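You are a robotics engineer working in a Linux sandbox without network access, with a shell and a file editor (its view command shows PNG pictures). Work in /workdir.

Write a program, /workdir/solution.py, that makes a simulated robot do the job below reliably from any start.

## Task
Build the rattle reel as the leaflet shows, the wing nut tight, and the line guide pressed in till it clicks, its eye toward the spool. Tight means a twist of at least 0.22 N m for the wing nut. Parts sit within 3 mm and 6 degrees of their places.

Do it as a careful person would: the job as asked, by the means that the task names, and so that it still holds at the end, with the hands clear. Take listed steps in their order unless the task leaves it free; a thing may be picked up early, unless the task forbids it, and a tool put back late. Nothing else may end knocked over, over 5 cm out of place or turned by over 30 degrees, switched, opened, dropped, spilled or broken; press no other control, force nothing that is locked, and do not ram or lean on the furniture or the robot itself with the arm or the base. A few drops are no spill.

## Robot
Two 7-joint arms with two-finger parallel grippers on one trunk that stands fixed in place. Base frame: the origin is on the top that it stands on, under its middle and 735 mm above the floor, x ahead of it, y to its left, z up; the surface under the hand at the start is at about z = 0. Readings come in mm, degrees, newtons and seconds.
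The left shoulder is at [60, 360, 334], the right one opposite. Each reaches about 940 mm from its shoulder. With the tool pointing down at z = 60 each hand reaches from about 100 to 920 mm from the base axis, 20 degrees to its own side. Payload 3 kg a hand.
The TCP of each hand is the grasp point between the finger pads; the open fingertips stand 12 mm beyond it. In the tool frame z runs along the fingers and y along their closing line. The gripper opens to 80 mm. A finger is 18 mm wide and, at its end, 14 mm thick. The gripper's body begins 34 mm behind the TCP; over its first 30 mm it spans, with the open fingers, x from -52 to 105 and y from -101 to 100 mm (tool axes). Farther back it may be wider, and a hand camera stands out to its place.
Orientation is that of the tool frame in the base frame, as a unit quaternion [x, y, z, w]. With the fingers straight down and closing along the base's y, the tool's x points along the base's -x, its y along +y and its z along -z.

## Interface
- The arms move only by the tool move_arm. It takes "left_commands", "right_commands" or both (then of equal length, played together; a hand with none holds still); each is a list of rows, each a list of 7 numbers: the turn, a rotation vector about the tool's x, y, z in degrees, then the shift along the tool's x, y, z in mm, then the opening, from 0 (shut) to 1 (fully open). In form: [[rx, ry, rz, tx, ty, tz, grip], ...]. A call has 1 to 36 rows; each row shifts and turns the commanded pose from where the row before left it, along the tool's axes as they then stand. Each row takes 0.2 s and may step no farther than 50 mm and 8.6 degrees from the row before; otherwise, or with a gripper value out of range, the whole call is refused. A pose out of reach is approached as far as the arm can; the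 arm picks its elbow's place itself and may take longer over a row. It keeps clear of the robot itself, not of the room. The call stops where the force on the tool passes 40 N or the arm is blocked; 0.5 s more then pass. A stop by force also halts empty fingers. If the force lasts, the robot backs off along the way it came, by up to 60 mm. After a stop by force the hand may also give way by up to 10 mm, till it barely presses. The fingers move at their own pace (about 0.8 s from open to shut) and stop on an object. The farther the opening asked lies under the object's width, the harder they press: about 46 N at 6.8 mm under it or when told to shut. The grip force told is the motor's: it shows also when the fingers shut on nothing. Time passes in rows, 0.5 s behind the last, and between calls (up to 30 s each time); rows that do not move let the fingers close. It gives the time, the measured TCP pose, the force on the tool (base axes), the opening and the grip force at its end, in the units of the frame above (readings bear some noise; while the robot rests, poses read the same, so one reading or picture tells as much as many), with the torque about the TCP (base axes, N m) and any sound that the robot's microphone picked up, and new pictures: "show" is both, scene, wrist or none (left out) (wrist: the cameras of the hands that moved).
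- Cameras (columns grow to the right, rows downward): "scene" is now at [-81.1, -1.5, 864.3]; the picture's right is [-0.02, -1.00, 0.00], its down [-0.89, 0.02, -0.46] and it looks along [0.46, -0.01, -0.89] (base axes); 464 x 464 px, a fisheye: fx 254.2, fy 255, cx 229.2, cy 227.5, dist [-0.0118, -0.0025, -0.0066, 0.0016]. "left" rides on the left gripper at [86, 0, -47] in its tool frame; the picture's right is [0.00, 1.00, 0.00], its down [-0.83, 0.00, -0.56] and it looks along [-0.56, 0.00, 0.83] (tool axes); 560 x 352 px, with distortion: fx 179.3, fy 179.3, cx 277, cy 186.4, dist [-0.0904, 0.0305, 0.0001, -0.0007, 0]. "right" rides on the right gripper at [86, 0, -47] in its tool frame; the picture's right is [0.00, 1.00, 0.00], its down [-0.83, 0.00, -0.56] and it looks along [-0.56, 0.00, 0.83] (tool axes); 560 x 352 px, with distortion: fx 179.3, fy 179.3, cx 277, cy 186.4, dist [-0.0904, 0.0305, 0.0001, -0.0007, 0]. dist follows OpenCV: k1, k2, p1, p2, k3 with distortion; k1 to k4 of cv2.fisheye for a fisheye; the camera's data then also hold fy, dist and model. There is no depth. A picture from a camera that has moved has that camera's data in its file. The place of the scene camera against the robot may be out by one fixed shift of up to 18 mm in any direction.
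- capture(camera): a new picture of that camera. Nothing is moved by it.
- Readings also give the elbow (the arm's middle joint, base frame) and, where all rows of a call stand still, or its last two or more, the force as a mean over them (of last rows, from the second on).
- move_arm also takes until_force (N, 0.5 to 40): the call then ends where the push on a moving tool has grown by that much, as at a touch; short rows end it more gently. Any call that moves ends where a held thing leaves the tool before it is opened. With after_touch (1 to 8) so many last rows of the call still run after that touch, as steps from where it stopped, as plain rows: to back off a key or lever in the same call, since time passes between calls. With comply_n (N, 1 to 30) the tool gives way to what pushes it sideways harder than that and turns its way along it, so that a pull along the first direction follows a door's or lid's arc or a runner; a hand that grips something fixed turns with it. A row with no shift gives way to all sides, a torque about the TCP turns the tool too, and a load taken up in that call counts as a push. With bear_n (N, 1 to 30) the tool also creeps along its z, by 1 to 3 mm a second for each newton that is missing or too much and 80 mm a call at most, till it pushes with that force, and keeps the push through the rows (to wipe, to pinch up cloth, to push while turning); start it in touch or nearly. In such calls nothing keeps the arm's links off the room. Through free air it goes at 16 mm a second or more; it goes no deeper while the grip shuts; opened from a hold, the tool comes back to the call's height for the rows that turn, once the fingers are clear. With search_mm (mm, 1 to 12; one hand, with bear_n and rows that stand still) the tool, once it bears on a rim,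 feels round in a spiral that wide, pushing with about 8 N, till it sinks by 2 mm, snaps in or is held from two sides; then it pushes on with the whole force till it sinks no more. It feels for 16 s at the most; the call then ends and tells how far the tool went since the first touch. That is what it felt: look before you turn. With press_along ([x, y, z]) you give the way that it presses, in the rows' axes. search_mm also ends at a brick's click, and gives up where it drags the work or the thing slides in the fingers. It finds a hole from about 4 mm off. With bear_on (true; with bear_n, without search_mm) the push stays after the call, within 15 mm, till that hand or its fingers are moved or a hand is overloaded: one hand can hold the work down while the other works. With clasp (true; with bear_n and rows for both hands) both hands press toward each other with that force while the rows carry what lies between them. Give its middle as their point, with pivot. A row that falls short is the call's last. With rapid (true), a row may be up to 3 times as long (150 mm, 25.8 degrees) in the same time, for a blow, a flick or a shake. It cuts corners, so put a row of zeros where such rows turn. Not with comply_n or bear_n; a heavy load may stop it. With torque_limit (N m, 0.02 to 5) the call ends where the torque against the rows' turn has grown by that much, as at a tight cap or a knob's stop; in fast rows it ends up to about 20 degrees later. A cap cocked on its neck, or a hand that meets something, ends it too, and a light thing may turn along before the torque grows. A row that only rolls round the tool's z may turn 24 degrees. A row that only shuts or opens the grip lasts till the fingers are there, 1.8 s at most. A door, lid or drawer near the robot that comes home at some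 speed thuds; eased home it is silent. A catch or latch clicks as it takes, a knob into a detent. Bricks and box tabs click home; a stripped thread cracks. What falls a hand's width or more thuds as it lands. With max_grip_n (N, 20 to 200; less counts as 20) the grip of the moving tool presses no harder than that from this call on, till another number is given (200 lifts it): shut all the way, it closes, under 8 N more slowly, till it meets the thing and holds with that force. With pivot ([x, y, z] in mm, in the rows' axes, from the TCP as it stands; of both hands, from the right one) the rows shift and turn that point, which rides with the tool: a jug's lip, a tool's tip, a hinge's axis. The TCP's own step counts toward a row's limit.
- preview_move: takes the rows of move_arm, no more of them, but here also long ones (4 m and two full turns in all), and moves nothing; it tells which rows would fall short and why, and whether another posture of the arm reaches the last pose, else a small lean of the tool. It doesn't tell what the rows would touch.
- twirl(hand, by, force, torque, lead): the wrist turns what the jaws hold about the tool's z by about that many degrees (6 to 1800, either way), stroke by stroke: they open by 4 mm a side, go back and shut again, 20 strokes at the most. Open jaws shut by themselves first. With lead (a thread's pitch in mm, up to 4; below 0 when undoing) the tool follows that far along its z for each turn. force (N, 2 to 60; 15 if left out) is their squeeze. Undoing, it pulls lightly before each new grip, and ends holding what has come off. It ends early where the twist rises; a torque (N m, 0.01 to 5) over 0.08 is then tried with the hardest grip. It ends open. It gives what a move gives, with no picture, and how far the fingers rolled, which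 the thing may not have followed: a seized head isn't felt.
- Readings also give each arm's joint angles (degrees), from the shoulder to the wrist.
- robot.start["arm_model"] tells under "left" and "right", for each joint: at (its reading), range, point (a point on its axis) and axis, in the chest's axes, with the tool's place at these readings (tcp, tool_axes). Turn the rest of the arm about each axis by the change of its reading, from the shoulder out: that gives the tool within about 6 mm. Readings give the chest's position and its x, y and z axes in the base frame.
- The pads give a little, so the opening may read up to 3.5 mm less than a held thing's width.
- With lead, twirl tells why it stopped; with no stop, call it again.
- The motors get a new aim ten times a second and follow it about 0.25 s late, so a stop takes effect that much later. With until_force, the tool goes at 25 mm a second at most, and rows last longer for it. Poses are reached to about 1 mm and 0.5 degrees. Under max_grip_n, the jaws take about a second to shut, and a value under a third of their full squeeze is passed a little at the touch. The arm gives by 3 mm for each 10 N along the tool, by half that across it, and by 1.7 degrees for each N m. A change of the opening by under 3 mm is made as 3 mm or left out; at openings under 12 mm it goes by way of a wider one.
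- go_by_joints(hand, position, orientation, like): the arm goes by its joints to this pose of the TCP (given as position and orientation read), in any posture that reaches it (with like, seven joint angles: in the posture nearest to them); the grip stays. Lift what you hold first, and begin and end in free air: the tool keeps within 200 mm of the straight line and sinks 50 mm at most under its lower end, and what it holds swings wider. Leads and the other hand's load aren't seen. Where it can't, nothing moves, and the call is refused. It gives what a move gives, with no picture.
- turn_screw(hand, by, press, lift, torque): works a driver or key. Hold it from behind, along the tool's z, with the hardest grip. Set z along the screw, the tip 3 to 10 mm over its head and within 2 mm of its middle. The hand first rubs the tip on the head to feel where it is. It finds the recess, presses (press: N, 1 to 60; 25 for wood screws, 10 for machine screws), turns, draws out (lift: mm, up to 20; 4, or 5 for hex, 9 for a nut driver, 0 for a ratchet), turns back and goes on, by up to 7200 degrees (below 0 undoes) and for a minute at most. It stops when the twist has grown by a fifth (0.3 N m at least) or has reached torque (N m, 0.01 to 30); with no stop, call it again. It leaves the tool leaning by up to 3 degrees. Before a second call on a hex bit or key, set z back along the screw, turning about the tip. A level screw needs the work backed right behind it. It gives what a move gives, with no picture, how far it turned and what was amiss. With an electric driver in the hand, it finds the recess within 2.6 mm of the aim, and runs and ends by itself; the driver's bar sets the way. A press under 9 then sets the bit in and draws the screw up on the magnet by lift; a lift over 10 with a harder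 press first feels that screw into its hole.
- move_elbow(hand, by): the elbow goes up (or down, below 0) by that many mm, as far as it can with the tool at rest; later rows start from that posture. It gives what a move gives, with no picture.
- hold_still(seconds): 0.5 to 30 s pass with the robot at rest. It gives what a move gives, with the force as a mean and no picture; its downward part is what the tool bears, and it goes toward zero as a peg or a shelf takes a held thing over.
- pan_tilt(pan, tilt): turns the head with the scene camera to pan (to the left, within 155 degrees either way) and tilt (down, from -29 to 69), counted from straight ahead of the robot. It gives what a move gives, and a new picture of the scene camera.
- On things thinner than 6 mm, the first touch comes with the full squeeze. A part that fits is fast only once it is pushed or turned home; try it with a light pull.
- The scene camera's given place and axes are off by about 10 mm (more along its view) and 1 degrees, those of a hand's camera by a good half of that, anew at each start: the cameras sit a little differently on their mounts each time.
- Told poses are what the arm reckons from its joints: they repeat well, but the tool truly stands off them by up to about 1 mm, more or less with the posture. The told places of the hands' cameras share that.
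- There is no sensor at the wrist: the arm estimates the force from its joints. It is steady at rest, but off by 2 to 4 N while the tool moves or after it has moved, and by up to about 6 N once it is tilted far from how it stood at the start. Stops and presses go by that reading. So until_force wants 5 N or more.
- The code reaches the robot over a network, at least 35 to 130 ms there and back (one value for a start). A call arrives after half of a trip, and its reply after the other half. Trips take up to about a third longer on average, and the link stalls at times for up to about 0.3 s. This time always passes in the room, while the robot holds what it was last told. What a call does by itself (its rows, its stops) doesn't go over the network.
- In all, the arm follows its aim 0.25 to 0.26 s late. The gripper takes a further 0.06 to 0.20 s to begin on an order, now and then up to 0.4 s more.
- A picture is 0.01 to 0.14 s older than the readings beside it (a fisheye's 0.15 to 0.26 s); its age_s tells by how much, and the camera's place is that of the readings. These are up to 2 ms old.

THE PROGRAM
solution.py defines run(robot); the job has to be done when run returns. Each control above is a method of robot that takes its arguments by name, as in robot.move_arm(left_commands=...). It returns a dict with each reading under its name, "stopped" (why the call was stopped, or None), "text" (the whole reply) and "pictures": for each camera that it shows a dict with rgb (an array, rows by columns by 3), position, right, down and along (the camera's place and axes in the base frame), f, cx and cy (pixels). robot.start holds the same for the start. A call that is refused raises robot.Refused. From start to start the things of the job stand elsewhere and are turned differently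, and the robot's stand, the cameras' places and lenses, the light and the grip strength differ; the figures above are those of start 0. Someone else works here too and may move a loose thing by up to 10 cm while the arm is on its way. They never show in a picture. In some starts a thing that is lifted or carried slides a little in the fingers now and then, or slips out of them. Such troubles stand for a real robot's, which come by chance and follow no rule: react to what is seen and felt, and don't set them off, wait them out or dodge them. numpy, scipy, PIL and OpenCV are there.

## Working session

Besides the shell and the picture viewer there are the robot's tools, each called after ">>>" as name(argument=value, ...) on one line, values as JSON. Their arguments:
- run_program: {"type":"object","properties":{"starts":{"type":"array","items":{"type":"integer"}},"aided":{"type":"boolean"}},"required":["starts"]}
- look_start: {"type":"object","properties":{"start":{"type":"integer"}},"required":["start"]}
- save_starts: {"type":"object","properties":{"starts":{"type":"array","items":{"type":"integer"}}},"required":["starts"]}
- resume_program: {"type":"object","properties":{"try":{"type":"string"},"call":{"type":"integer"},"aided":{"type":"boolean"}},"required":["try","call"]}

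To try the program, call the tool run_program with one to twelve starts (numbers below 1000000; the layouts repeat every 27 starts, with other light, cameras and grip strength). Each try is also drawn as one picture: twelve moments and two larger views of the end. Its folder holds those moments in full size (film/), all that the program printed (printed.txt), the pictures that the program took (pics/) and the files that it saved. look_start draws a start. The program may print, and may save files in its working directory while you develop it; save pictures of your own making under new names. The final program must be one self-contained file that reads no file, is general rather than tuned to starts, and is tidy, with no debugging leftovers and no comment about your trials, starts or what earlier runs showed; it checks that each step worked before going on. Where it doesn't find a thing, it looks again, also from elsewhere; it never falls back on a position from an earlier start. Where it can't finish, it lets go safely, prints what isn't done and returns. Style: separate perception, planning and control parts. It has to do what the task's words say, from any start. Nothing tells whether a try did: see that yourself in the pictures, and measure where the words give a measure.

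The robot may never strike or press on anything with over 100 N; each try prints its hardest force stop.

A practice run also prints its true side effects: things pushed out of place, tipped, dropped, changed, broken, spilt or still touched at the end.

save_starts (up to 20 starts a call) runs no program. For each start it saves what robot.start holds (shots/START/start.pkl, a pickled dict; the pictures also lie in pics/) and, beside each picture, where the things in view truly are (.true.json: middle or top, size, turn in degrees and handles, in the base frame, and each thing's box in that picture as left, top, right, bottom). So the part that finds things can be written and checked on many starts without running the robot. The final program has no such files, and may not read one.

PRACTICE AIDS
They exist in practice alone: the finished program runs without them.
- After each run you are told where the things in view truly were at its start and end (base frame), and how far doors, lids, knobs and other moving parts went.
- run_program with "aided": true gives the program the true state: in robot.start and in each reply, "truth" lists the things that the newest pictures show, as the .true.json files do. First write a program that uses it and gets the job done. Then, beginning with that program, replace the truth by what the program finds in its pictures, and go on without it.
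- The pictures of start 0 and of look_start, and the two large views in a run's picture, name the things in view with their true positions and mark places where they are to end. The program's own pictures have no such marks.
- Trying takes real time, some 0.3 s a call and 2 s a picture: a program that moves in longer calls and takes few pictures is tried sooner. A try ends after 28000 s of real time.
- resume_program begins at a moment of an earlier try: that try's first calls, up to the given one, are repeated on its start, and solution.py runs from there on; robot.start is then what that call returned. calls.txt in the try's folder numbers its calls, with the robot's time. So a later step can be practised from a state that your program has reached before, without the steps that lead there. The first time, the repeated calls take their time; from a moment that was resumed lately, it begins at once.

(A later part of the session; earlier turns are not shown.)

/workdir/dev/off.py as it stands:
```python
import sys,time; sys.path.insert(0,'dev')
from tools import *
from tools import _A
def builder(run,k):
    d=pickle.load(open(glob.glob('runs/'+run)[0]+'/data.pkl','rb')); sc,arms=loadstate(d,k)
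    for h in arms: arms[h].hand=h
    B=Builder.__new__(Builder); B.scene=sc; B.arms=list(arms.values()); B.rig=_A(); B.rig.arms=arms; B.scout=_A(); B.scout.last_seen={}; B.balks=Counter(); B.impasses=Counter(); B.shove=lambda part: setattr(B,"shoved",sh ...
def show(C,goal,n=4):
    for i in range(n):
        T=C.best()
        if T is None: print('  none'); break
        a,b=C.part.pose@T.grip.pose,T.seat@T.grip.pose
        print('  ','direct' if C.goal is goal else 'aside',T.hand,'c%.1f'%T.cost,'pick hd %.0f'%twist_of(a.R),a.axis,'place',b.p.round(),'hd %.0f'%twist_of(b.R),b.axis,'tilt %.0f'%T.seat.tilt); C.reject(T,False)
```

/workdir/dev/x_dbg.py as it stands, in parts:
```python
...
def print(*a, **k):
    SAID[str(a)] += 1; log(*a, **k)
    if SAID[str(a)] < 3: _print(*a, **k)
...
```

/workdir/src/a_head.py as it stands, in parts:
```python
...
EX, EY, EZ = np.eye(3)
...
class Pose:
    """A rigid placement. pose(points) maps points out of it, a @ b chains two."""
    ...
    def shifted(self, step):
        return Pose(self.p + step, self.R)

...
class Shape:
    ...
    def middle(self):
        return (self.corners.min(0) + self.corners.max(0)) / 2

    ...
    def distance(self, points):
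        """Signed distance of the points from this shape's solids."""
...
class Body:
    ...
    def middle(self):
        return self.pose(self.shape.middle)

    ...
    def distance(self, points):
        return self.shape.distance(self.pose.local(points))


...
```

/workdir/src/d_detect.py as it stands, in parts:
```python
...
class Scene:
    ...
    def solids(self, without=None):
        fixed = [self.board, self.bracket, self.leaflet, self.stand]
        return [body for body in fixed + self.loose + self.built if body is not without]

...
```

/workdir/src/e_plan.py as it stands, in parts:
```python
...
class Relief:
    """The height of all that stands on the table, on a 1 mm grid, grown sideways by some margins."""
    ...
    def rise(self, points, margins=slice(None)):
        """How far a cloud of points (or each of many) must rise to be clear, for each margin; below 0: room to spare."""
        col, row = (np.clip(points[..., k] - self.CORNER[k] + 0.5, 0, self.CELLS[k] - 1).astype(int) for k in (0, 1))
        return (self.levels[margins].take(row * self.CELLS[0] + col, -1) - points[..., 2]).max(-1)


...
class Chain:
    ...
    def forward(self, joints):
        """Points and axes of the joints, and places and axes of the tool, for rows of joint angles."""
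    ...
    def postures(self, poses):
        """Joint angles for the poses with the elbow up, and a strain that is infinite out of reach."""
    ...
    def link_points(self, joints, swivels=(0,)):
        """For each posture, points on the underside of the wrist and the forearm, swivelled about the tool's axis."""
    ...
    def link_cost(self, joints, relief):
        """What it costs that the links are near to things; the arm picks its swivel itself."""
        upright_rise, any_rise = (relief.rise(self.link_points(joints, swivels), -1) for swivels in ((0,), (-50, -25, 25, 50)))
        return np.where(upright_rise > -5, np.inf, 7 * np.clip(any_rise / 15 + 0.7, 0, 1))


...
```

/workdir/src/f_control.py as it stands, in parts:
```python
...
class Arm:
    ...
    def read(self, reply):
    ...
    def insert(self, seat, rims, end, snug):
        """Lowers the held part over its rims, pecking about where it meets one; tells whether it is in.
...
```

>>> run_program(starts=[432,435,437,439,441,444], aided=true)

```text
start 432: the program ran to its end; ended at 923 s after 422 calls; force stops 0; side effects: none; picture: runs/083_start432/film.png
truly, at the start (base frame, mm): spool bushing middle [377.0, -111.0, 47.0], turned -45.0 degrees; red spool half middle [176.0, -250.0, 31.0], turned -33.0 degrees; cream spool half middle [238.0, 26.0, 24.0], turned -45.0 degrees; reel bell middle [479.0, -337.0, 21.0], turned 136.0 degrees; reel bell middle [469.0, -466.0, 9.0], turned -80.0 degrees; spool rung middle [451.0, -249.0, 42.0], turned -45.0 degrees; spool rung middle [487.0, -284.0, 42.0], turned -45.0 degrees; spool rung middle [522.0, -320.0, 42.0], turned -45.0 degrees; spool rung middle [490.0, -210.0, 42.0], turned -45.0 degrees; spool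 rung middle [525.0, -245.0, 42.0], turned -45.0 degrees; spool rung middle [561.0, -281.0, 42.0], turned -45.0 degrees; drag washer middle [419.0, -153.0, 22.0], turned -45.0 degrees; wing nut middle [497.0, -428.0, 10.0], turned 123.0 degrees; line guide middle [430.0, -411.0, 49.0], turned -45.0 degrees; reel leaflet middle [503.0, 30.0, 133.0], turned -47.0 degrees; reel parts board middle [320.0, -168.0, 18.0], turned -45.0 degrees
truly, at the end (base frame, mm): spool bushing middle [305.0, -214.0, 78.0], turned -43.0 degrees; red spool half middle [306.0, -214.0, 65.0], turned -44.0 degrees; cream spool half middle [238.0, 26.0, 24.0], turned -45.0 degrees; reel bell middle [290.0, -230.0, 64.0], turned -80.0 degrees; reel bell middle [300.0, -193.0, 64.0], turned 62.0 degrees; reel bell middle [328.0, -219.0, 64.0], turned -55.0 degrees; drag washer middle [419.0, -153.0, 22.0], turned -45.0 degrees; wing nut middle [497.0, -428.0, 10.0], turned 123.0 degrees; reel bracket middle [289.0, -199.0, 70.0], turned -45.0 degrees; reel parts board middle [320.0, -168.0, 18.0], turned -45.0 degrees; reel leaflet middle [505.0, 31.0, 133.0], turned -47.0 degrees; orange cloth middle [659.0, -479.0, 22.0], its own corners [[566.0, -492.0, 13.0], [646.0, -501.0, 1.0], [671.0, -584.0, 20.0], [679.0, -371.0, 1.0]], 25% lying open
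  GAP bell 182 None
Trying again: dropped into the gap.
  GAP bell 233 (array([ 54.9, -25.1,   7.6]), 114.0, 97)
Trying again: dropped into the gap.
Trying again: the bell isn't where it was.
FAIL at 6 call 422  raise Stuck('LAST')                                                         ^^^^^^^^^^^^^^^^^^^ <run_path>.Stuck: LAST

start 435: the program ran to its end; ended at 2274 s after 1617 calls; force stops 0; side effects: none; picture: runs/083_start435/film.png
truly, at the start (base frame, mm): spool spacer middle [327.0, -105.0, 18.0], turned 92.0 degrees; spool bushing middle [377.0, -111.0, 47.0], turned -45.0 degrees; red spool half middle [144.0, -69.0, 34.0], turned -45.0 degrees; cream spool half middle [251.0, 12.0, 24.0], turned 63.0 degrees; reel bell middle [345.0, -359.0, 21.0], turned 97.0 degrees; reel bell middle [593.0, -319.0, 7.0], turned -118.0 degrees; reel bell middle [393.0, -189.0, 21.0], turned -91.0 degrees; spool rung middle [451.0, -249.0, 42.0], turned -45.0 degrees; spool rung middle [487.0, -284.0, 42.0], turned -45.0 degrees; spool rung middle [522.0, -320.0, 42.0], turned -45.0 degrees; spool rung middle [490.0, -210.0, 42.0], turned -45.0 degrees; spool rung middle [525.0, -245.0, 42.0], turned -45.0 degrees; spool rung middle [561.0, -281.0, 42.0], turned -45.0 degrees; drag washer middle [419.0, -153.0, 22.0], turned -45.0 degrees; line guide middle [430.0, -411.0, 49.0], turned -45.0 degrees; reel leaflet middle [512.0, 18.0, 133.0], turned -43.0 degrees
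truly, at the end (base frame, mm): red spool half middle [304.0, -215.0, 65.0], turned -45.0 degrees; cream spool half middle [251.0, 12.0, 24.0], turned 63.0 degrees; reel bell middle [469.0, -97.0, 7.0], turned -41.0 degrees; reel bell middle [487.0, -121.0, 7.0], turned 0.0 degrees; reel bell middle [288.0, -231.0, 64.0], turned -69.0 degrees; spool rung middle [487.0, -284.0, 42.0], turned -45.0 degrees; spool rung middle [522.0, -320.0, 42.0], turned -45.0 degrees; spool rung middle [490.0, -210.0, 42.0], turned -45.0 degrees; spool rung middle [525.0, -245.0, 42.0], turned -45.0 degrees; spool rung middle [561.0, -281.0, 42.0], turned -45.0 degrees; drag washer middle [419.0, -153.0, 22.0], turned -45.0 degrees; wing nut middle [153.0, -182.0, 22.0], turned 100.0 degrees; line guide middle [430.0, -411.0, 49.0], turned -45.0 degrees; reel leaflet middle [512.0, 18.0, 133.0], turned -43.0 degrees; reel parts board middle [320.0, -168.0, 18.0], turned -45.0 degrees; reel bracket middle [288.0, -200.0, 70.0], turned -45.0 degrees
.6 -158.8] True
 HARD 132 right [359.7 -54.9  74.6] [ 1.9 -0.1  0.2] stopped in row 2 (right hand): the arm was blocked (forearm on something outside
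  STOP 132 [359.7 -54.9  74.6] stopped in row 2 (right hand): the arm was blocked (forearm on something outside); the com
Trying again: the arm didn't get there with the bell.
  GAP bell 184 (array([ 76.5, -29.8,   9.7]), -66.0, 178)
Trying again: dropped into the gap.
  REACH 414 time: 650.1 | left_position: [-10.0, -82.9, 215.8] | left_orientation: [0.657, 0.707, 0.191, -0.18] | left_wrist_force: [-0.9, 0.5, -1.9] | left_wrist_torque: [0.38, -0.05, 0.05] | left_width: 23.1 | left_grasp_f
  STOP 414 [ -8.8 -83.3 214.3] reach
  UNWIND left True
  GAP bell 614 (array([ 46.4, -21. ,   7.5]), -41.0, 97)
Trying again: dropped into the gap.
  REACH 857 time: 1189.8 | left_position: [-11.0, -84.1, 216.6] | left_orientation: [0.657, 0.707, 0.191, -0.179] | left_wrist_force: [-0.9, 0.2, -2.5] | left_wrist_torque: [0.45, -0.05, 0.11] | left_width: 23.0 | left_grasp
  STOP 857 [-10.2 -84.7 215.5] reach
  UNWIND left True
  REACH 995 time: 1310.1 | left_position: [421.3, 263.3, 430.0] | left_orientation: [0.131, 0.991, 0.001, -0.01] | left_wrist_force: [-1.4, -1.0, -1.2] | left_wrist_torque: [0.17, -0.02, 0.03] | left_width: 23.0 | left_grasp
  ELBOW right [ 463.1 -100.3  102.2] [-38.7  48.1  74.1 150.   51.4 -28.8  82.1] [-34.   36.4  63.9 154.6  23.9 -22.7 111.9] True
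Trying again: the bell isn't where it was.
Trying again: the bell isn't where it was.
  SHOVE right [ 487.2 -118.7   30.2] [366.  -48.7  30.2] [ 0.1  0.2 -1. ]
Trying again: no bell lies where a hand can take it.
Trying again: no bell lies where a hand can take it.
  REACH 1420 time: 2042.0 | left_position: [-57.7, -86.2, 206.9] | left_orientation: [0.663, 0.696, 0.198, -0.191] | left_wrist_force: [-0.9, -1.0, -2.7] | left_wrist_torque: [0.46, -0.07, 0.24] | left_width: 30.4 | left_gras
  STOP 1420 [-56.4 -86.6 205.7] reach
  REACH 1558 time: 2164.9 | left_position: [421.4, 263.4, 429.6] | left_orientation: [0.131, 0.991, 0.0, -0.008] | left_wrist_force: [-1.1, -0.9, -0.7] | left_wrist_torque: [0.14, -0.13, 0.03] | left_width: 30.4 | left_grasp_
  ELBOW right [ 461.8 -100.6  102.8] [-39.   48.8  74.5 149.9  52.3 -29.3  81. ] [-34.7  37.   65.1 154.6  26.3 -23.  109.7] True
Trying again: the fingers missed the bell.
FAIL at 4 call 1617 ine 2221, in find     raise Stuck(f"the {name} is nowhere to be seen") <run_path>.Stuck: the bell is nowhere to be seen

start 437: the program ran to its end; ended at 938 s after 440 calls; force stops 0; side effects: none; picture: runs/083_start437/film.png
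truly, at the start (base frame, mm): spool spacer middle [320.0, -19.0, 18.0], turned 29.0 degrees; spool bushing middle [377.0, -111.0, 47.0], turned -45.0 degrees; red spool half middle [144.0, -69.0, 34.0], turned -45.0 degrees; cream spool half middle [238.0, 26.0, 24.0], turned -45.0 degrees; reel bell middle [336.0, -397.0, 9.0], turned 113.0 degrees; reel bell middle [554.0, -369.0, 9.0], turned -18.0 degrees; reel bell middle [467.0, -452.0, 9.0], turned 113.0 degrees; spool rung middle [451.0, -249.0, 42.0], turned -45.0 degrees; spool rung middle [487.0, -284.0, 42.0], turned -45.0 degrees; spool rung middle [522.0, -320.0, 42.0], turned -45.0 degrees; spool rung middle [490.0, -210.0, 42.0], turned -45.0 degrees; spool rung middle [525.0, -245.0, 42.0], turned -45.0 degrees; spool rung middle [561.0, -281.0, 42.0], turned -45.0 degrees; drag washer middle [419.0, -153.0, 22.0], turned -45.0 degrees; wing nut middle [245.0, -256.0, 22.0], turned -33.0 degrees; line guide middle [430.0, -411.0, 49.0], turned -45.0 degrees
truly, at the end (base frame, mm): spool bushing middle [303.0, -215.0, 78.0], turned -53.0 degrees; red spool half middle [302.0, -215.0, 65.0], turned -45.0 degrees; cream spool half middle [238.0, 26.0, 24.0], turned -45.0 degrees; reel bell middle [297.0, -193.0, 64.0], turned 130.0 degrees; reel bell middle [287.0, -230.0, 64.0], turned 32.0 degrees; reel bell middle [323.0, -221.0, 64.0], turned -27.0 degrees; spool rung middle [451.0, -249.0, 42.0], turned -45.0 degrees; spool rung middle [487.0, -284.0, 42.0], turned -45.0 degrees; spool rung middle [522.0, -320.0, 42.0], turned -45.0 degrees; spool rung middle [490.0, -210.0, 42.0], turned -45.0 degrees; spool rung middle [525.0, -245.0, 42.0], turned -45.0 degrees; spool rung middle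 [561.0, -281.0, 42.0], turned -45.0 degrees; drag washer middle [419.0, -153.0, 22.0], turned -45.0 degrees; wing nut middle [284.0, -60.0, 22.0], turned 60.0 degrees; reel bracket middle [287.0, -199.0, 70.0], turned -45.0 degrees; reel parts board middle [320.0, -168.0, 18.0], turned -45.0 degrees
Trying again: the fingers missed the bell.
  GAP bell 159 (array([ 17.6, -18.7,   7.4]), 70.0, 97)
Trying again: dropped into the gap.
  GAP bell 210 (array([130.7, -22. ,   7.5]), -47.0, 97)
Trying again: dropped into the gap.
Trying again: the bell isn't where it was.
  SHOVE right [ 515.6 -147.    14.6] [ 480.2 -111.7   14.6] [ 0.1  0.1 -1. ]
Trying again: no bell lies where a hand can take it.
FAIL at 6 call 440  raise Stuck('LAST')                                                         ^^^^^^^^^^^^^^^^^^^ <run_path>.Stuck: LAST

start 439: the program ran to its end; ended at 1289 s after 546 calls; force stops 0; side effects: none; picture: runs/083_start439/film.png
truly, at the start (base frame, mm): spool spacer middle [449.0, -107.0, 18.0], turned 44.0 degrees; spool bushing middle [377.0, -111.0, 47.0], turned -45.0 degrees; red spool half middle [224.0, -312.0, 30.0], turned -63.0 degrees; cream spool half middle [193.0, -2.0, 24.0], turned -71.0 degrees; reel bell middle [157.0, -233.0, 9.0], turned -77.0 degrees; reel bell middle [345.0, -447.0, 7.0], turned -78.0 degrees; reel bell middle [405.0, -242.0, 21.0], turned -53.0 degrees; spool rung middle [451.0, -249.0, 42.0], turned -45.0 degrees; spool rung middle [487.0, -284.0, 42.0], turned -45.0 degrees; spool rung middle [522.0, -320.0, 42.0], turned -45.0 degrees; spool rung middle [490.0, -210.0, 42.0], turned -45.0 degrees; spool rung middle [525.0, -245.0, 42.0], turned -45.0 degrees; spool rung middle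 [561.0, -281.0, 42.0], turned -45.0 degrees; drag washer middle [419.0, -153.0, 22.0], turned -45.0 degrees; wing nut middle [410.0, -304.0, 22.0], turned 91.0 degrees; line guide middle [430.0, -411.0, 49.0], turned -45.0 degrees
truly, at the end (base frame, mm): red spool half middle [302.0, -215.0, 65.0], turned -45.0 degrees; cream spool half middle [193.0, -2.0, 24.0], turned -71.0 degrees; reel bell middle [537.0, -166.0, 7.0], turned 111.0 degrees; spool rung middle [451.0, -249.0, 42.0], turned -45.0 degrees; spool rung middle [487.0, -284.0, 42.0], turned -45.0 degrees; spool rung middle [522.0, -320.0, 42.0], turned -45.0 degrees; spool rung middle [490.0, -210.0, 42.0], turned -45.0 degrees; spool rung middle [525.0, -245.0, 42.0], turned -45.0 degrees; spool rung middle [561.0, -281.0, 42.0], turned -45.0 degrees; drag washer middle [419.0, -153.0, 22.0], turned -45.0 degrees; wing nut middle [296.0, -47.0, 22.0], turned -90.0 degrees; reel leaflet middle [503.0, 16.0, 133.0], turned -44.0 degrees; reel parts board middle [320.0, -168.0, 18.0], turned -45.0 degrees; reel bracket middle [287.0, -199.0, 70.0], turned -45.0 degrees; orange cloth middle [659.0, -479.0, 22.0], its own corners [[566.0, -492.0, 13.0], [646.0, -501.0, 1.0], [671.0, -584.0, 20.0], [679.0, -371.0, 1.0]], 25% lying open
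  GAP bell 157 (array([ 42.7, -12.5,   7.2]), -63.0, 97)
Trying again: dropped into the gap.
  GAP bell 195 (array([113.4, -11.2,   7.1]), 121.0, 97)
Trying again: dropped into the gap.
Trying again: no bell lies where a hand can take it.
Trying again: the fingers missed the bell.
Trying again: no bell lies where a hand can take it.
Trying again: the bell isn't where it was.
Trying again: the arm didn't get there with the bell.
  SHOVE right [456.4 -94.8  22.5] [ 491.7 -130.2   22.5] [ 0.2  0.2 -0.9]
  REACH 397 time: 889.8 | left_position: [421.0, 263.5, 429.4] | left_orientation: [0.13, 0.992, 0.001, -0.009] | left_wrist_force: [-0.4, -0.8, -0.9] | left_wrist_torque: [0.09, -0.06, 0.08] | left_width: 23.7 | left_grasp_
  STOP 397 [ 538.5 -168.2  128.2] reach
  SHOVE right [ 515.6 -148.6   22.1] [ 480.3 -113.2   22.1] [ 0.2  0.2 -0.9]
  SHOVE right [456.5 -88.9  17.4] [ 491.9 -124.3   17.4] [ 0.2  0.2 -0.9]
FAIL at 5 call 546 le     raise Stuck(f"the work doesn't get on to the {step.name}") <run_path>.Stuck: the work doesn't get on to the bell

start 441: the program ran to its end; ended at 996 s after 450 calls; force stops 0; side effects: none; picture: runs/083_start441/film.png
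truly, at the start (base frame, mm): spool spacer middle [294.0, -387.0, 6.0], turned 127.0 degrees; spool bushing middle [377.0, -111.0, 47.0], turned -45.0 degrees; red spool half middle [125.0, -203.0, 30.0], turned -31.0 degrees; cream spool half middle [240.0, -7.0, 24.0], turned 134.0 degrees; reel bell middle [609.0, -371.0, 9.0], turned 37.0 degrees; reel bell middle [376.0, -475.0, 9.0], turned 100.0 degrees; reel bell middle [599.0, -268.0, 21.0], turned -101.0 degrees; spool rung middle [451.0, -249.0, 42.0], turned -45.0 degrees; spool rung middle [487.0, -284.0, 42.0], turned -45.0 degrees; spool rung middle [522.0, -320.0, 42.0], turned -45.0 degrees; spool rung middle [490.0, -210.0, 42.0], turned -45.0 degrees; spool rung middle [525.0, -245.0, 42.0], turned -45.0 degrees; spool rung middle [561.0, -281.0, 42.0], turned -45.0 degrees; drag washer middle [419.0, -153.0, 22.0], turned -45.0 degrees; wing nut middle [250.0, -364.0, 10.0], turned -41.0 degrees; line guide middle [430.0, -411.0, 49.0], turned -45.0 degrees
truly, at the end (base frame, mm): spool bushing middle [303.0, -215.0, 78.0], turned -51.0 degrees; red spool half middle [304.0, -214.0, 65.0], turned -45.0 degrees; cream spool half middle [240.0, -7.0, 24.0], turned 134.0 degrees; reel bell middle [325.0, -220.0, 64.0], turned 9.0 degrees; reel bell middle [289.0, -230.0, 64.0], turned 114.0 degrees; reel bell middle [298.0, -193.0, 64.0], turned -174.0 degrees; spool rung middle [451.0, -249.0, 42.0], turned -45.0 degrees; drag washer middle [419.0, -153.0, 22.0], turned -45.0 degrees; wing nut middle [250.0, -364.0, 10.0], turned -41.0 degrees; line guide middle [430.0, -411.0, 49.0], turned -45.0 degrees; reel bracket middle [287.0, -199.0, 70.0], turned -45.0 degrees; reel parts board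 middle [320.0, -168.0, 18.0], turned -45.0 degrees; reel leaflet middle [518.0, 12.0, 133.0], turned -42.0 degrees; orange cloth middle [659.0, -479.0, 21.0], its own corners [[554.0, -485.0, 10.0], [646.0, -501.0, 1.0], [671.0, -584.0, 20.0], [679.0, -371.0, 1.0]], 26% lying open
  GAP bell 139 (array([ 23.1, -21.8,   7.4]), -151.0, 97)
Trying again: dropped into the gap.
  GAP bell 190 (array([ 99.4, -24.8,   7.5]), 54.0, 97)
Trying again: dropped into the gap.
FAIL at 6 call 450  raise Stuck('LAST')                                                         ^^^^^^^^^^^^^^^^^^^ <run_path>.Stuck: LAST

start 444: the program ran to its end; ended at 1176 s after 436 calls; force stops 0; side effects: none; picture: runs/083_start444/film.png
truly, at the start (base frame, mm): spool spacer middle [414.0, -279.0, 18.0], turned -161.0 degrees; spool bushing middle [377.0, -111.0, 47.0], turned -45.0 degrees; red spool half middle [91.0, -116.0, 34.0], turned 53.0 degrees; cream spool half middle [215.0, -308.0, 19.0], turned -101.0 degrees; reel bell middle [373.0, -179.0, 21.0], turned -130.0 degrees; reel bell middle [466.0, -142.0, 21.0], turned 137.0 degrees; reel bell middle [320.0, -341.0, 21.0], turned 33.0 degrees; spool rung middle [451.0, -249.0, 42.0], turned -45.0 degrees; spool rung middle [487.0, -284.0, 42.0], turned -45.0 degrees; spool rung middle [522.0, -320.0, 42.0], turned -45.0 degrees; spool rung middle [490.0, -210.0, 42.0], turned -45.0 degrees; spool rung middle [525.0, -245.0, 42.0], turned -45.0 degrees; spool rung middle [561.0, -281.0, 42.0], turned -45.0 degrees; drag washer middle [419.0, -153.0, 22.0], turned -45.0 degrees; wing nut middle [645.0, -257.0, 10.0], turned 50.0 degrees; line guide middle [430.0, -411.0, 49.0], turned -45.0 degrees
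truly, at the end (base frame, mm): red spool half middle [304.0, -214.0, 65.0], turned 76.0 degrees; cream spool half middle [215.0, -308.0, 19.0], turned -101.0 degrees; reel bell middle [430.0, -56.0, 7.0], turned -139.0 degrees; reel bell middle [418.0, -39.0, 7.0], turned 131.0 degrees; spool rung middle [451.0, -249.0, 42.0], turned -45.0 degrees; spool rung middle [487.0, -284.0, 42.0], turned -45.0 degrees; spool rung middle [522.0, -320.0, 42.0], turned -45.0 degrees; spool rung middle [490.0, -210.0, 42.0], turned -45.0 degrees; spool rung middle [525.0, -245.0, 42.0], turned -45.0 degrees; spool rung middle [561.0, -281.0, 42.0], turned -45.0 degrees; drag washer middle [419.0, -153.0, 22.0], turned -45.0 degrees; wing nut middle [645.0, -257.0, 10.0], turned 50.0 degrees; line guide middle [430.0, -411.0, 49.0], turned -45.0 degrees; reel leaflet middle [534.0, -6.0, 133.0], turned -47.0 degrees; reel parts board middle [320.0, -168.0, 18.0], turned -45.0 degrees; reel bracket middle [289.0, -199.0, 70.0], turned -45.0 degrees
  GAP bell 167 (array([-34.8, -20.1,   7.3]), -157.0, 97)
Trying again: dropped into the gap.
  GAP bell 192 (array([-33.3, -21.5,   7.3]), -157.0, 97)
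Trying again: dropped into the gap.
Trying again: no bell lies where a hand can take it.
Trying again: no bell lies where a hand can take it.
  ELBOW right [427.5 -57.6 130.2] [ 118.8   31.3  -65.7  155.7   14.2   -8.2 -133.4] [ 93.1  13.5 -55.6 145.  -90.1  11.  -51.7] True
  SHOVE left [401.8 -40.9  26.1] [437.1 -76.2  26.1] [ 0.4  0.4 -0.9]
FAIL at 4 call 436 le     raise Stuck(f"the work doesn't get on to the {step.name}") <run_path>.Stuck: the work doesn't get on to the bell
```

```bash
cd /workdir; grep -n "HARD" -B16 -A6 runs/083_start435/log.txt | cut -c1-200 | head -50; echo; sed -n '/GAP bell 195/,$p' runs/083_start439/log.txt | cut -c1-190 | head -90
```

```text
11- seen True 0.92 n102 [-0.3  0.1  0.8] true (array([-1.5,  0.2, -0.3]), -159.0, 0)
12-1 place_part bushing call 81 t 171 short 0
13- take l c2.5 lean 0 hd -45>-60 fall 0 agr 0.47 moved [0.3 0.  0. ] w 11.6/12
14- held 0.64 end 0.0 d [-0.  -0.   0.8] [-0.1 -1.5 -0. ] off [ 1.6  0.1 -0.5] 
15-  touch holding [ 0.3  0.4 34.5] F [ 0.4  1.3 -0.6]
16- seen False 0.13 n155 [ 0.5  0.2 -0. ] true None
17- seen False 0.19 n150 [1.  0.3 0.1] true None
18- seen False 0.08 n150 [-0.2  0.1  0.1] true None
19- seen False 0.16 n150 [-0.1  0.7  0.3] true None
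20- search bushing 4 []
21-The bushing was felt to go in, but can't be seen there.
22-2 move_away bell call 113 t 215 short 0
23- take ASIDE tilt 96>26 r c6.6 lean 19 hd 133>180 fall 2 agr 0.81 moved [ 1.1  0.5 -0. ] w 14.7/15
24-  REACH 131 time: 274.6 | left_position: [421.3, 263.2, 429.4] | left_orientation: [0.13, 0.992, 0.0, -0.008] | left_wrist_force: [-0.2, 0.5, -0.6] | left_wrist_torque: [0.03, 0.08, 0.0] | left_wid
25-  ELBOW right [362.5 -61.8 102.1] [ 119.3   42.   -40.2  154.7   66.5  -27.2 -156.7] [ 116.9   40.9  -38.2  154.2   67.6  -28.6 -158.8] True
26-  ODD 132 ['the right forearm leant on something, up to 88 N'] ['the right forearm leant on something, up to 88 N', 'stops so far']
27: HARD 132 right [359.7 -54.9  74.6] [ 1.9 -0.1  0.2] stopped in row 2 (right hand): the arm was blocked (forearm on something outside
28-  STOP 132 [359.7 -54.9  74.6] stopped in row 2 (right hand): the arm was blocked (forearm on something outside); the com
29-Trying again: the arm didn't get there with the bell.
30-2 place_part red half call 143 t 290 short 3
31- take l c2.5 lean 0 hd -82>-82 fall 8 agr 0.78 moved [ 1.  -1.8  0.1] w 21.4/22
32- held 0.65 end 9.7 d [-0.4  0.  -1.8] [-0.1  0.9  0.2] off [ 0.8 -0.5 -0.7] 
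33- seen True 0.74 n580 [-0.1  0.8 -0.5] true (array([-0.9,  1.2, -0.3]), -45.0, 0)

  GAP bell 195 (array([113.4, -11.2,   7.1]), 121.0, 97)
Trying again: dropped into the gap.
3 place_part bell call 195 t 394 short 0
 search bell 3 [(np.float64(0.56), array([ 508., -139.,    7.]), 98)]
 take l c7.1 lean 10 hd -131>15 fall 7 agr 0.70 moved [-0.1 -0.6  0. ] w 13.6/14
 held 0.72 end 7.9 d [0.2 0.2 0.2] [ 0.  -0.5 -0. ] off [ 0.7 -0.5 -0.2] yaw 75.2
 seen True 0.41 n78 [-0.7  0.3 -0.6] true (array([-1.6,  0.8,  0.2]), 81.0, 0)
4 place_part bell call 236 t 466 short 0
Trying again: no bell lies where a hand can take it.
4 place_part bell call 236 t 466 short 0
 search bell 3 [(np.float64(0.58), array([457., -91.,   7.]), 97)]
  touch empty [ 0.5 -0.4  3.9] F [-1.1 -0.4  2.8]
  missed right 20.8 15.0 [3.  0.  7.8] [0. 0. 9.] [ 0.2  0.2 -0.9]
Trying again: the fingers missed the bell.
4 place_part bell call 262 t 557 short 0
 search bell 2 [(np.float64(0.55), array([ 503., -142.,   19.]), 97), (np.float64(0.4), array([456., -90.,   7.]), 97)]
Trying again: no bell lies where a hand can take it.
4 place_part bell call 270 t 568 short 0
 search bell 2 [(np.float64(0.47), array([457., -90.,   8.]), 97)]
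 search bell 2 [(np.float64(0.49), array([457., -90.,   7.]), 97)]
 search bell 1 [(np.float64(0.81), array([ 507., -140.,    7.]), 97)]
Trying again: the bell isn't where it was.
4 place_part bell call 298 t 662 short 4
 take ASIDE tilt 97>26 r c17.7 lean 20 hd 45>150 fall 1 agr 0.73 moved [-0.5 -0.2 -0. ] w 14.4/15
Trying again: the arm didn't get there with the bell.
 search bell 1 [(np.float64(0.76), array([222., -85.,  19.]), 97)]
4 place_part bell call 325 t 715 short 12
 take ASIDE tilt 97>36 l c7.6 lean 0 hd -154>-180 fall 14 agr 0.60 moved [-0.1 -0.2 -0. ] w 14.7/15
4 place_part bell call 346 t 776 short 12
 take r c3.7 lean -31 hd -180>105 fall 0 agr 0.59 moved [ 0.4 -0.  -0. ] w 13.0/14
 held 0.50 end 3.0 d [-0.1  0.1 -0.2] [0.1 0.5 0.1] off [ 1.5 -1.  -0.7] yaw 74.8
 seen True 0.74 n39 [ 0.1  0.  -0. ] true (array([-0.6,  0.2,  0.4]), -99.0, 0)
5 place_part bell call 374 t 828 short 12
  SHOVE right [456.4 -94.8  22.5] [ 491.7 -130.2   22.5] [ 0.2  0.2 -0.9]
Trying again: no bell lies where a hand can take it.
5 place_part bell call 382 t 857 short 12
 search bell 3 [(np.float64(0.46), array([ 537., -163.,    7.]), 97)]
  REACH 397 time: 889.8 | left_position: [421.0, 263.5, 429.4] | left_orientation: [0.13, 0.992, 0.001, -0.009] | left_wrist_force: [-0.4, -0.8, -0.9] | left_wrist_torque: [0.09, -0.06, 0.08
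  STOP 397 [ 538.5 -168.2  128.2] reach
 search bell 2 [(np.float64(0.48), array([ 537., -164.,    7.]), 97)]
Trying again: no bell lies where a hand can take it.
5 place_part bell call 410 t 914 short 12
 search bell 2 [(np.float64(0.55), array([ 537., -164.,    7.]), 97)]
  SHOVE right [ 515.6 -148.6   22.1] [ 480.3 -113.2   22.1] [ 0.2  0.2 -0.9]
Trying again: no bell lies where a hand can take it.
5 place_part bell call 430 t 976 short 12
 search bell 2 [(np.float64(0.52), array([ 508., -134.,    7.]), 97)]
  SHOVE right [456.5 -88.9  17.4] [ 491.9 -124.3   17.4] [ 0.2  0.2 -0.9]
Trying again: no bell lies where a hand can take it.
5 place_part bell call 446 t 1020 short 12
 search bell 3 [(np.float64(0.47), array([ 540., -164.,    7.]), 97)]
 search bell 2 [(np.float64(0.49), array([ 539., -166.,    7.]), 97)]
Trying again: no bell lies where a hand can take it.
5 place_part bell call 467 t 1061 short 12
 search bell 3 [(np.float64(0.49), array([ 539., -165.,    7.]), 97)]
 search bell 2 [(np.float64(0.55), array([ 538., -165.,    8.]), 97)]
Trying again: no bell lies where a hand can take it.
5 place_part bell call 488 t 1117 short 12
 search bell 3 [(np.float64(0.5), array([ 540., -166.,    7.]), 97)]
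 search bell 2 [(np.float64(0.52), array([ 539., -166.,    7.]), 97)]
Trying again: no bell lies where a hand can take it.
5 place_part bell call 509 t 1174 short 12
 search bell 2 [(np.float64(0.54), array([ 538., -165.,    7.]), 97)]
Trying again: no bell lies where a hand can take it.
5 place_part bell call 517 t 1200 short 12
 search bell 3 [(np.float64(0.46), array([ 540., -163.,    7.]), 97)]
 search bell 2 [(np.float64(0.47), array([ 540., -166.,    7.]), 97)]
Trying again: no bell lies where a hand can take it.
5 place_part bell call 538 t 1262 short 12
 search bell 2 [(np.float64(0.56), array([ 539., -165.,    7.]), 97)]
Trying again: no bell lies where a hand can take it.
FAIL at 5 call 546 le     raise Stuck(f"the work doesn't get on to the {step.name}") <run_path>.Stuck: the work doesn't get on to the bell 
Traceback (most recent call last):
  File "solution.py", line 2749, in run
    MODEL = robot.start; B = Builder(robot, locate_board(robot)); B.build()
                                                                  ~~~~~~~^^
  File "solution.py", line 2568, in build
    self.assemble()
    ~~~~~~~~~~~~~^^
  File "solution.py", line 2576, in assemble
    raise Stuck(f"the work doesn't get on to the {step.name}")
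<run_path>.Stuck: the work doesn't get on to the bell

time: 1288.8
left_position: [420.6, 261.9, 430.4]
left_orientation: [0.131, 0.991, 0.001, -0.009]
left_wrist_force: [-1.2, -0.6, 0.4]
left_mean force: [-1.3, -0.68, 0.5]
left_wrist_torque: [0.08, -0.01, 0.07]
left_width: 23.7
```

```bash
cd /workdir; grep -l "leant" runs/0[4-8]*/log.txt; grep -h "ODD" runs/0[5-8]*/log.txt | grep leant | cut -c1-110; echo; grep -c ELBOW runs/0[5-8]*/log.txt | grep -v ":0"; ls runs/0[5-8]*/log.txt | wc -l; grep -h ELBOW runs/0[5-8]*/log.txt | cut -c1-150
cat > dev/t.py <<'EOF'
from off import *
B=builder('083_start435','c113'); sc=B.scene; arm=B.rig.arms['right']; ch=arm.chain
J=np.array([[116.9,40.9,-38.2,154.2,67.6,-28.6,-158.8]])
pts,ax,p,R=ch.forward(J); print(pts[0],p,R[0][:,2])
L=ch.link_points(J)[0]; L=L-27*EZ
for b in sc.solids(): 
    d=b.distance(L)
    if d.min()<30: print(b.name,d.min(),L[d.argmin()],d.argmin()//len(ch.BOWL))
print('lowest',L[:,2].min())
tool=Pose(p[0],R[0]); Ju,s=ch.postures([tool,tool.shifted(-27*EZ),tool.shifted(-75*EZ)]); print(Ju,s,ch.forward(Ju)[0][:,3]); rel=Relief(sc.solids()); print(ch.link_cost(Ju,rel), rel.rise(ch.link_points(J),-1))
EOF
python3 -c "import sys,os;sys.path.insert(0,'dev');exec(open('dev/t.py').read())"
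```

```text
runs/049_start112/log.txt
runs/083_start435/log.txt
  ODD 132 ['the right forearm leant on something, up to 88 N'] ['the right forearm leant on something, up to 8

runs/052_start227/log.txt:1
runs/052_start230/log.txt:1
runs/052_start233/log.txt:1
runs/058_start222/log.txt:1
runs/058_start246/log.txt:2
runs/060_start269/log.txt:1
runs/063_start297/log.txt:2
runs/063_start300/log.txt:1
runs/068_start334/log.txt:4
runs/069_start359/log.txt:1
runs/069_start362/log.txt:1
runs/073_start345/log.txt:1
runs/078_start381/log.txt:3
runs/083_start435/log.txt:3
runs/083_start444/log.txt:1
126
  ELBOW right [ 104.7 -877.8  378.9] [  6.3 -43.9 -73.  115.8 -41.7  82.7  31. ] [-29.5 -11.2 -52.3 118.8  -9.4  68.5   7.3] True
  ELBOW left [ 300.1 -115.6  100.8] [ -9.9  50.1  64.8 129.4 -44.   35.6 -60.3] [  28.6   23.3   30.9  131.6   18.4   28.  -103.2] True
  ELBOW right [ 105.8 -877.7  380.4] [-157.8   78.5  116.6  112.6  -67.8  109.2   46.3] [-163.4   67.3  112.2  113.8  -59.9   99.3   42.3] True
  ELBOW left [326.8 -11.6 140.6] [146.7  39.  -77.2 148.9 -75.8  22.1 -29.4] [121.4  14.8 -51.8 148.  -91.   45.4 -25.7] True
  ELBOW right [291.4 -75.  123. ] [ 124.6   33.3  -32.9  156.6   90.2  -33.  -173.2] [ 124.4   33.1  -32.8  156.7   90.   -33.  -173.2] True
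  ELBOW right [ 433.5 -118.4  103.1] [-62.   56.9  65.8 155.8 -16.7   0.8  99.6] [-22.1  16.3  43.7 147.4  88.1  35.5  27.5] True
  ELBOW left [ 308.6 -212.6  156.3] [ -3.1  63.1  69.  110.1 -19.5  45.7 -84.1] [  32.9   32.3   26.9  108.6   38.2   51.8 -120.3] True
  ELBOW left [420.8 263.1 430.3] [ 70.2 -47.1 -40.5 134.3 -27.8  86.3  27.5] [ 33.  -34.3 -14.3 135.8  -8.   78.8   8. ] True
  ELBOW left [ 301.1 -215.3  186.6] [ -1.8  52.9  69.6 114.1 -26.3  42.4 -67.3] [  34.2   25.2   29.2  113.9   28.1   42.8 -102.7] True
  ELBOW right [291.7 -74.6 124.7] [ 128.7   34.7  -36.3  156.3   92.4  -30.9 -174.6] [ 126.4   33.7  -34.5  156.4   91.5  -32.2 -174.4] True
  ELBOW left [   2.1 -165.3  130. ] [ 24.   39.5  67.3 133.3 -60.3  35.2  15.2] [ 23.9  39.5  67.4 133.3 -60.2  35.2  15.2] True
  ELBOW left [   1.9 -165.8  129.6] [ 22.5  37.4  64.3 142.6  -1.4   7.  109.1] [ 22.3  37.7  64.5 142.5  -1.4   7.1 109. ] True
  ELBOW left [  -4.4 -142.8  129.4] [ 20.3  39.4  70.6 137.1 -63.   35.3  18.4] [ 20.4  39.5  70.6 137.  -62.8  35.5  18.4] True
  ELBOW left [ 329.7 -362.2  100.6] [  28.4   70.2   59.9   81.4  -80.5   51.6 -129.2] [  53.9   50.7   19.    85.4  -35.8   29.8 -143.8] True
  ELBOW right [252.2 -34.7 104.8] [-19.7 -39.8  97.3 163.7 -40.1   5.3 -57.1] [-38.7  -9.9 109.  157.8 -83.1  31.7 -29.5] True
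  ELBOW right [183.  -49.6 129.4] [ 10.5 -29.8  77.4 170.9 -23.9  15.4 -70.6] [ 11.  -28.2  75.2 170.5 -29.3  16.2 -66.8] True
  ELBOW left [ 321.4 -175.3  131.4] [-18.1  76.1  69.9 133.9  -0.6  -0.3  87. ] [ 26.4  28.8  28.  125.2  97.3  44.5  28.5] True
  ELBOW right [291.1 -75.8 119.2] [ 116.5   28.2  -27.9  155.7   91.6  -32.6 -179.6] [ 116.4   28.   -27.8  155.8   91.5  -32.7 -179.7] True
  ELBOW right [291.7 -75.9 115.3] [ 137.7   38.   -45.8  154.9  100.4  -18.7 -182.8] [ 116.7   28.7  -28.1  156.1   89.9  -31.9 -178. ] True
  ELBOW right [327.2 -26.7 103.5] [-32.8  44.7  60.4 163.8 -14.4 -24.1 117.9] [-32.8  44.3  60.7 163.7 -14.2 -23.5 118.3] True
  ELBOW right [362.5 -61.8 102.1] [ 119.3   42.   -40.2  154.7   66.5  -27.2 -156.7] [ 116.9   40.9  -38.2  154.2   67.6  -28.6 -158.8] True
  ELBOW right [ 463.1 -100.3  102.2] [-38.7  48.1  74.1 150.   51.4 -28.8  82.1] [-34.   36.4  63.9 154.6  23.9 -22.7 111.9] True
  ELBOW right [ 461.8 -100.6  102.8] [-39.   48.8  74.5 149.9  52.3 -29.3  81. ] [-34.7  37.   65.1 154.6  26.3 -23.  109.7] True
  ELBOW right [427.5 -57.6 130.2] [ 118.8   31.3  -65.7  155.7   14.2   -8.2 -133.4] [ 93.1  13.5 -55.6 145.  -90.1  11.  -51.7] True
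[[  60.07 -359.99  334.2 ]
 [  60.07 -359.99  334.2 ]
 [ -33.58 -175.43  572.99]
 [ -10.36 -108.61  530.56]
 [ 149.73  -94.1   172.22]
 [ 149.73  -94.1   172.22]
 [ 284.52  -62.25  166.85]] [[361.39 -62.26 102.89]] [ 0.77 -0.   -0.64]
lowest 89.82750680655309
[[  53.63    8.16    0.    153.25 -110.23   41.3   -22.92]
 [  54.11   13.57    0.    151.38 -113.37   42.74  -18.09]
 [  54.93   23.14    0.    147.54 -117.83   45.38  -10.76]] [0.02 0.04 0.08] [[ 135.09 -257.99  635.32]
 [ 150.53 -234.83  622.05]
 [ 174.98 -196.13  592.37]]
[0. 0. 0.] [-61.31]
```

```bash
cd /workdir; grep -n "MASTS" src/*.py; sed -n '/^def stand_shape/,/^SHAPES/p' src/b_kit.py; sed -n 128,134p runs/083_start435/calls.txt; grep -h "leant" -B4 runs/049_start112/log.txt | cut -c1-200 | head; cat > dev/t.py <<'EOF'
from off import *
B=builder('083_start435','c113'); sc=B.scene; arm=B.rig.arms['right']; ch=arm.chain
for J in ([116.9,40.9,-38.2,154.2,67.6,-28.6,-158.8],[124.4,33.1,-32.8,156.7,90.,-33.,-173.2],[126.4,33.7,-34.5,156.4,91.5,-32.2,-174.4],[116.4,28.,-27.8,155.8,91.5,-32.7,-179.7],[118.8,31.3,-65.7,155.7,14.2,-8.2,-133.4],[137.7,38.,-45.8,154.9,100.4,-18.7,-182.8]):
    J=np.array([J]); L=ch.link_points(J)[0].reshape(-1,len(ch.BOWL),3); C=L[:,-12:].mean(1)
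    print(np.hypot(*C[:,:2].T).round(), C[:,2].round()); print('    ',C[4:].round().tolist(), ch.forward(J)[1][0,5])
print([(b.name,b.middle.round().tolist(),round(b.highest)) for b in sc.loose if b.name!='rung'])
EOF
python3 -c "import sys,os;sys.path.insert(0,'dev');exec(open('dev/t.py').read())"; ls runs/083_start435/film; ls runs/083_start435/pics | head -60 | tr '\n' ' '
```

```text
src/b_kit.py:112:MASTS = Shape().solid_cylinder(35, 0, 900).solid_cylinder(75, 0, 400, (60, 360)).solid_cylinder(75, 0, 400, (60, -360))
src/d_detect.py:144:        seen[seen] = view.sees(points[seen], [scene.stand, scene.leaflet, Body(MASTS, Pose())], 6.0)
def stand_shape():
    """The feet of the head's mast and of the arms."""
    shape = Shape().solid_cylinder(46, 0, 115).solid_cylinder(30, 0, 140)
    shape.solid_box((-105, -25, 88), (71.5, 25, 113)).solid_box((-105, -20.5, 88), (75.5, 20.5, 113))
    for y in (-360, 360):
        shape.solid_cylinder(75, 0, 140, (60, y))
        shape.solid_box((-95, y - 100, 0), (95, y + 100, 25)).solid_box((-95, y - 75, 0), (60, y + 75, 140))
    return shape


BOARD = board_shape()
LABEL = Shape().solid_box((-265, -134.5, 0), (-155, -118.5, BOARD_TOP + 1))
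LEAFLET = leaflet_shape()
STAND = stand_shape()
MASTS = Shape().solid_cylinder(35, 0, 900).solid_cylinder(75, 0, 400, (60, 360)).solid_cylinder(75, 0, 400, (60, -360))
BRACKET = bracket_shape()
RUNG_HEAD = Shape().cylinder(4.95, 47, 50.8, foot=False)
SHAPES = {
128 268.8 s move_arm
129 269.0 s preview_move
130 273.6 s move_arm
131 274.6 s move_elbow
132 276.5 s move_arm
133 276.6 s preview_move
134 277.2 s preview_move
 search bushing 3 [(np.float64(0.95), array([ 413., -204.,   18.]), 91)]
 search bushing 3 [(np.float64(0.93), array([ 413., -204.,   18.]), 91)]
 search bushing 1 []
 take ASIDE tilt 91>0 l c9.5 lean -30 hd 73>150 fall 0 agr 0.44 moved [-0.  -0.4  0. ] w 10.7/12
  ODD 295 ['the left forearm leant on something, up to 34 N', 'hardest press of base, trunk or arm so far: 32 N'] ['the left forearm leant on something, up to 34 N', 'hardest press of base, trunk or a
  ODD 296 ['the left forearm leant on something, up to 37 N', 'hardest press of base, trunk or arm so far: 36 N'] ['the left forearm leant on something, up to 37 N', 'hardest press of base, trunk or a
  ODD 297 ['the left forearm leant on something, up to 4 N', 'hardest press of base, trunk or arm so far: 36 N'] ['the left forearm leant on something, up to 4 N', 'hardest press of base, trunk or arm
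[212.  85.  57. 109. 173. 206. 242. 211. 162.] [235. 371. 434. 531. 171. 183. 196. 258. 314.]
     [[149.0, -89.0, 171.0], [159.0, -131.0, 183.0], [169.0, -173.0, 196.0], [141.0, -157.0, 258.0], [108.0, -121.0, 314.0]] [-0.23  0.93 -0.28]
[152.  73.  69. 148. 112. 149. 190. 173. 138.] [256. 398. 464. 561. 188. 192. 196. 262. 327.]
     [[76.0, -82.0, 188.0], [80.0, -126.0, 192.0], [83.0, -171.0, 196.0], [61.0, -162.0, 262.0], [38.0, -132.0, 327.0]] [-0.08  0.99 -0.09]
[152.  73.  71. 151. 110. 147. 188. 171. 136.] [257. 397. 463. 559. 189. 192. 196. 262. 326.]
     [[76.0, -79.0, 189.0], [79.0, -124.0, 192.0], [82.0, -169.0, 196.0], [59.0, -160.0, 262.0], [35.0, -132.0, 326.0]] [-0.06  0.99 -0.08]
[162.  79.  73. 152. 108. 141. 179. 167. 138.] [266. 418. 486. 579. 203. 203. 204. 272. 340.]
     [[82.0, -69.0, 203.0], [82.0, -114.0, 203.0], [82.0, -159.0, 204.0], [67.0, -153.0, 272.0], [51.0, -128.0, 340.0]] [ 0.    1.   -0.01]
[314. 182. 150. 158. 283. 321. 359. 322. 267.] [301. 457. 518. 587. 265. 284. 302. 361. 411.]
     [[256.0, -121.0, 265.0], [283.0, -151.0, 284.0], [309.0, -182.0, 302.0], [272.0, -171.0, 361.0], [223.0, -146.0, 411.0]] [-0.6   0.68 -0.42]
[163.  73.  86. 173. 106. 137. 175. 159. 128.] [262. 396. 459. 548. 200. 198. 197. 260. 323.]
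     [[83.0, -66.0, 200.0], [81.0, -110.0, 198.0], [80.0, -155.0, 197.0], [49.0, -151.0, 260.0], [18.0, -126.0, 323.0]] [0.04 1.   0.03]
[('washer', [420.0, -153.0, 21.0], 23), ('guide', [432.0, -412.0, 48.0], 79), ('red half', [143.0, -69.0, 34.0], 56), ('cream half', [251.0, 12.0, 24.0], 36), ('bell', [593.0, -319.0, 7.0], 17), ('bell', [394.0, -189.0, 21.0], 29), ('bell', [346.0, -359.0, 21.0], 29), ('wing nut', [154.0, -183.0, 23.0], 33)]
00_0s.png
01_46s.png
02_113s.png
03_190s.png
04_334s.png
05_521s.png
06_809s.png
07_1054s.png
08_1299s.png
09_1522s.png
10_1911s.png
11_2274s.png
000_left.json 000_left.png 000_right.json 000_right.png 000_scene.json 000_scene.png 010_right.json 010_right.png 015_right.json 015_right.png 020_right.json 020_right.png 032_left.json 032_left.png 037_left.json 037_left.png 042_left.json 042_left.png 047_left.json 047_left.png 052_left.json 052_left.png 057_left.json 057_left.png 062_left.json 062_left.png 067_left.json 067_left.png 072_left.json 072_left.png 077_left.json 077_left.png 083_left.json 083_left.png 094_left.json 094_left.png 100_left.json 100_left.png 1022_right.json 1022_right.png 1026_right.json 1026_right.png 1030_right.json 1030_right.png 1034_right.json 1034_right.png 1038_right.json 1038_right.png 1042_right.json 1042_right.png 1047_right.json 1047_right.png 1052_right.json 1052_right.png 1056_right.json 1056_right.png 1060_right.json 1060_right.png 1064_right.json 1064_right.png 
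```

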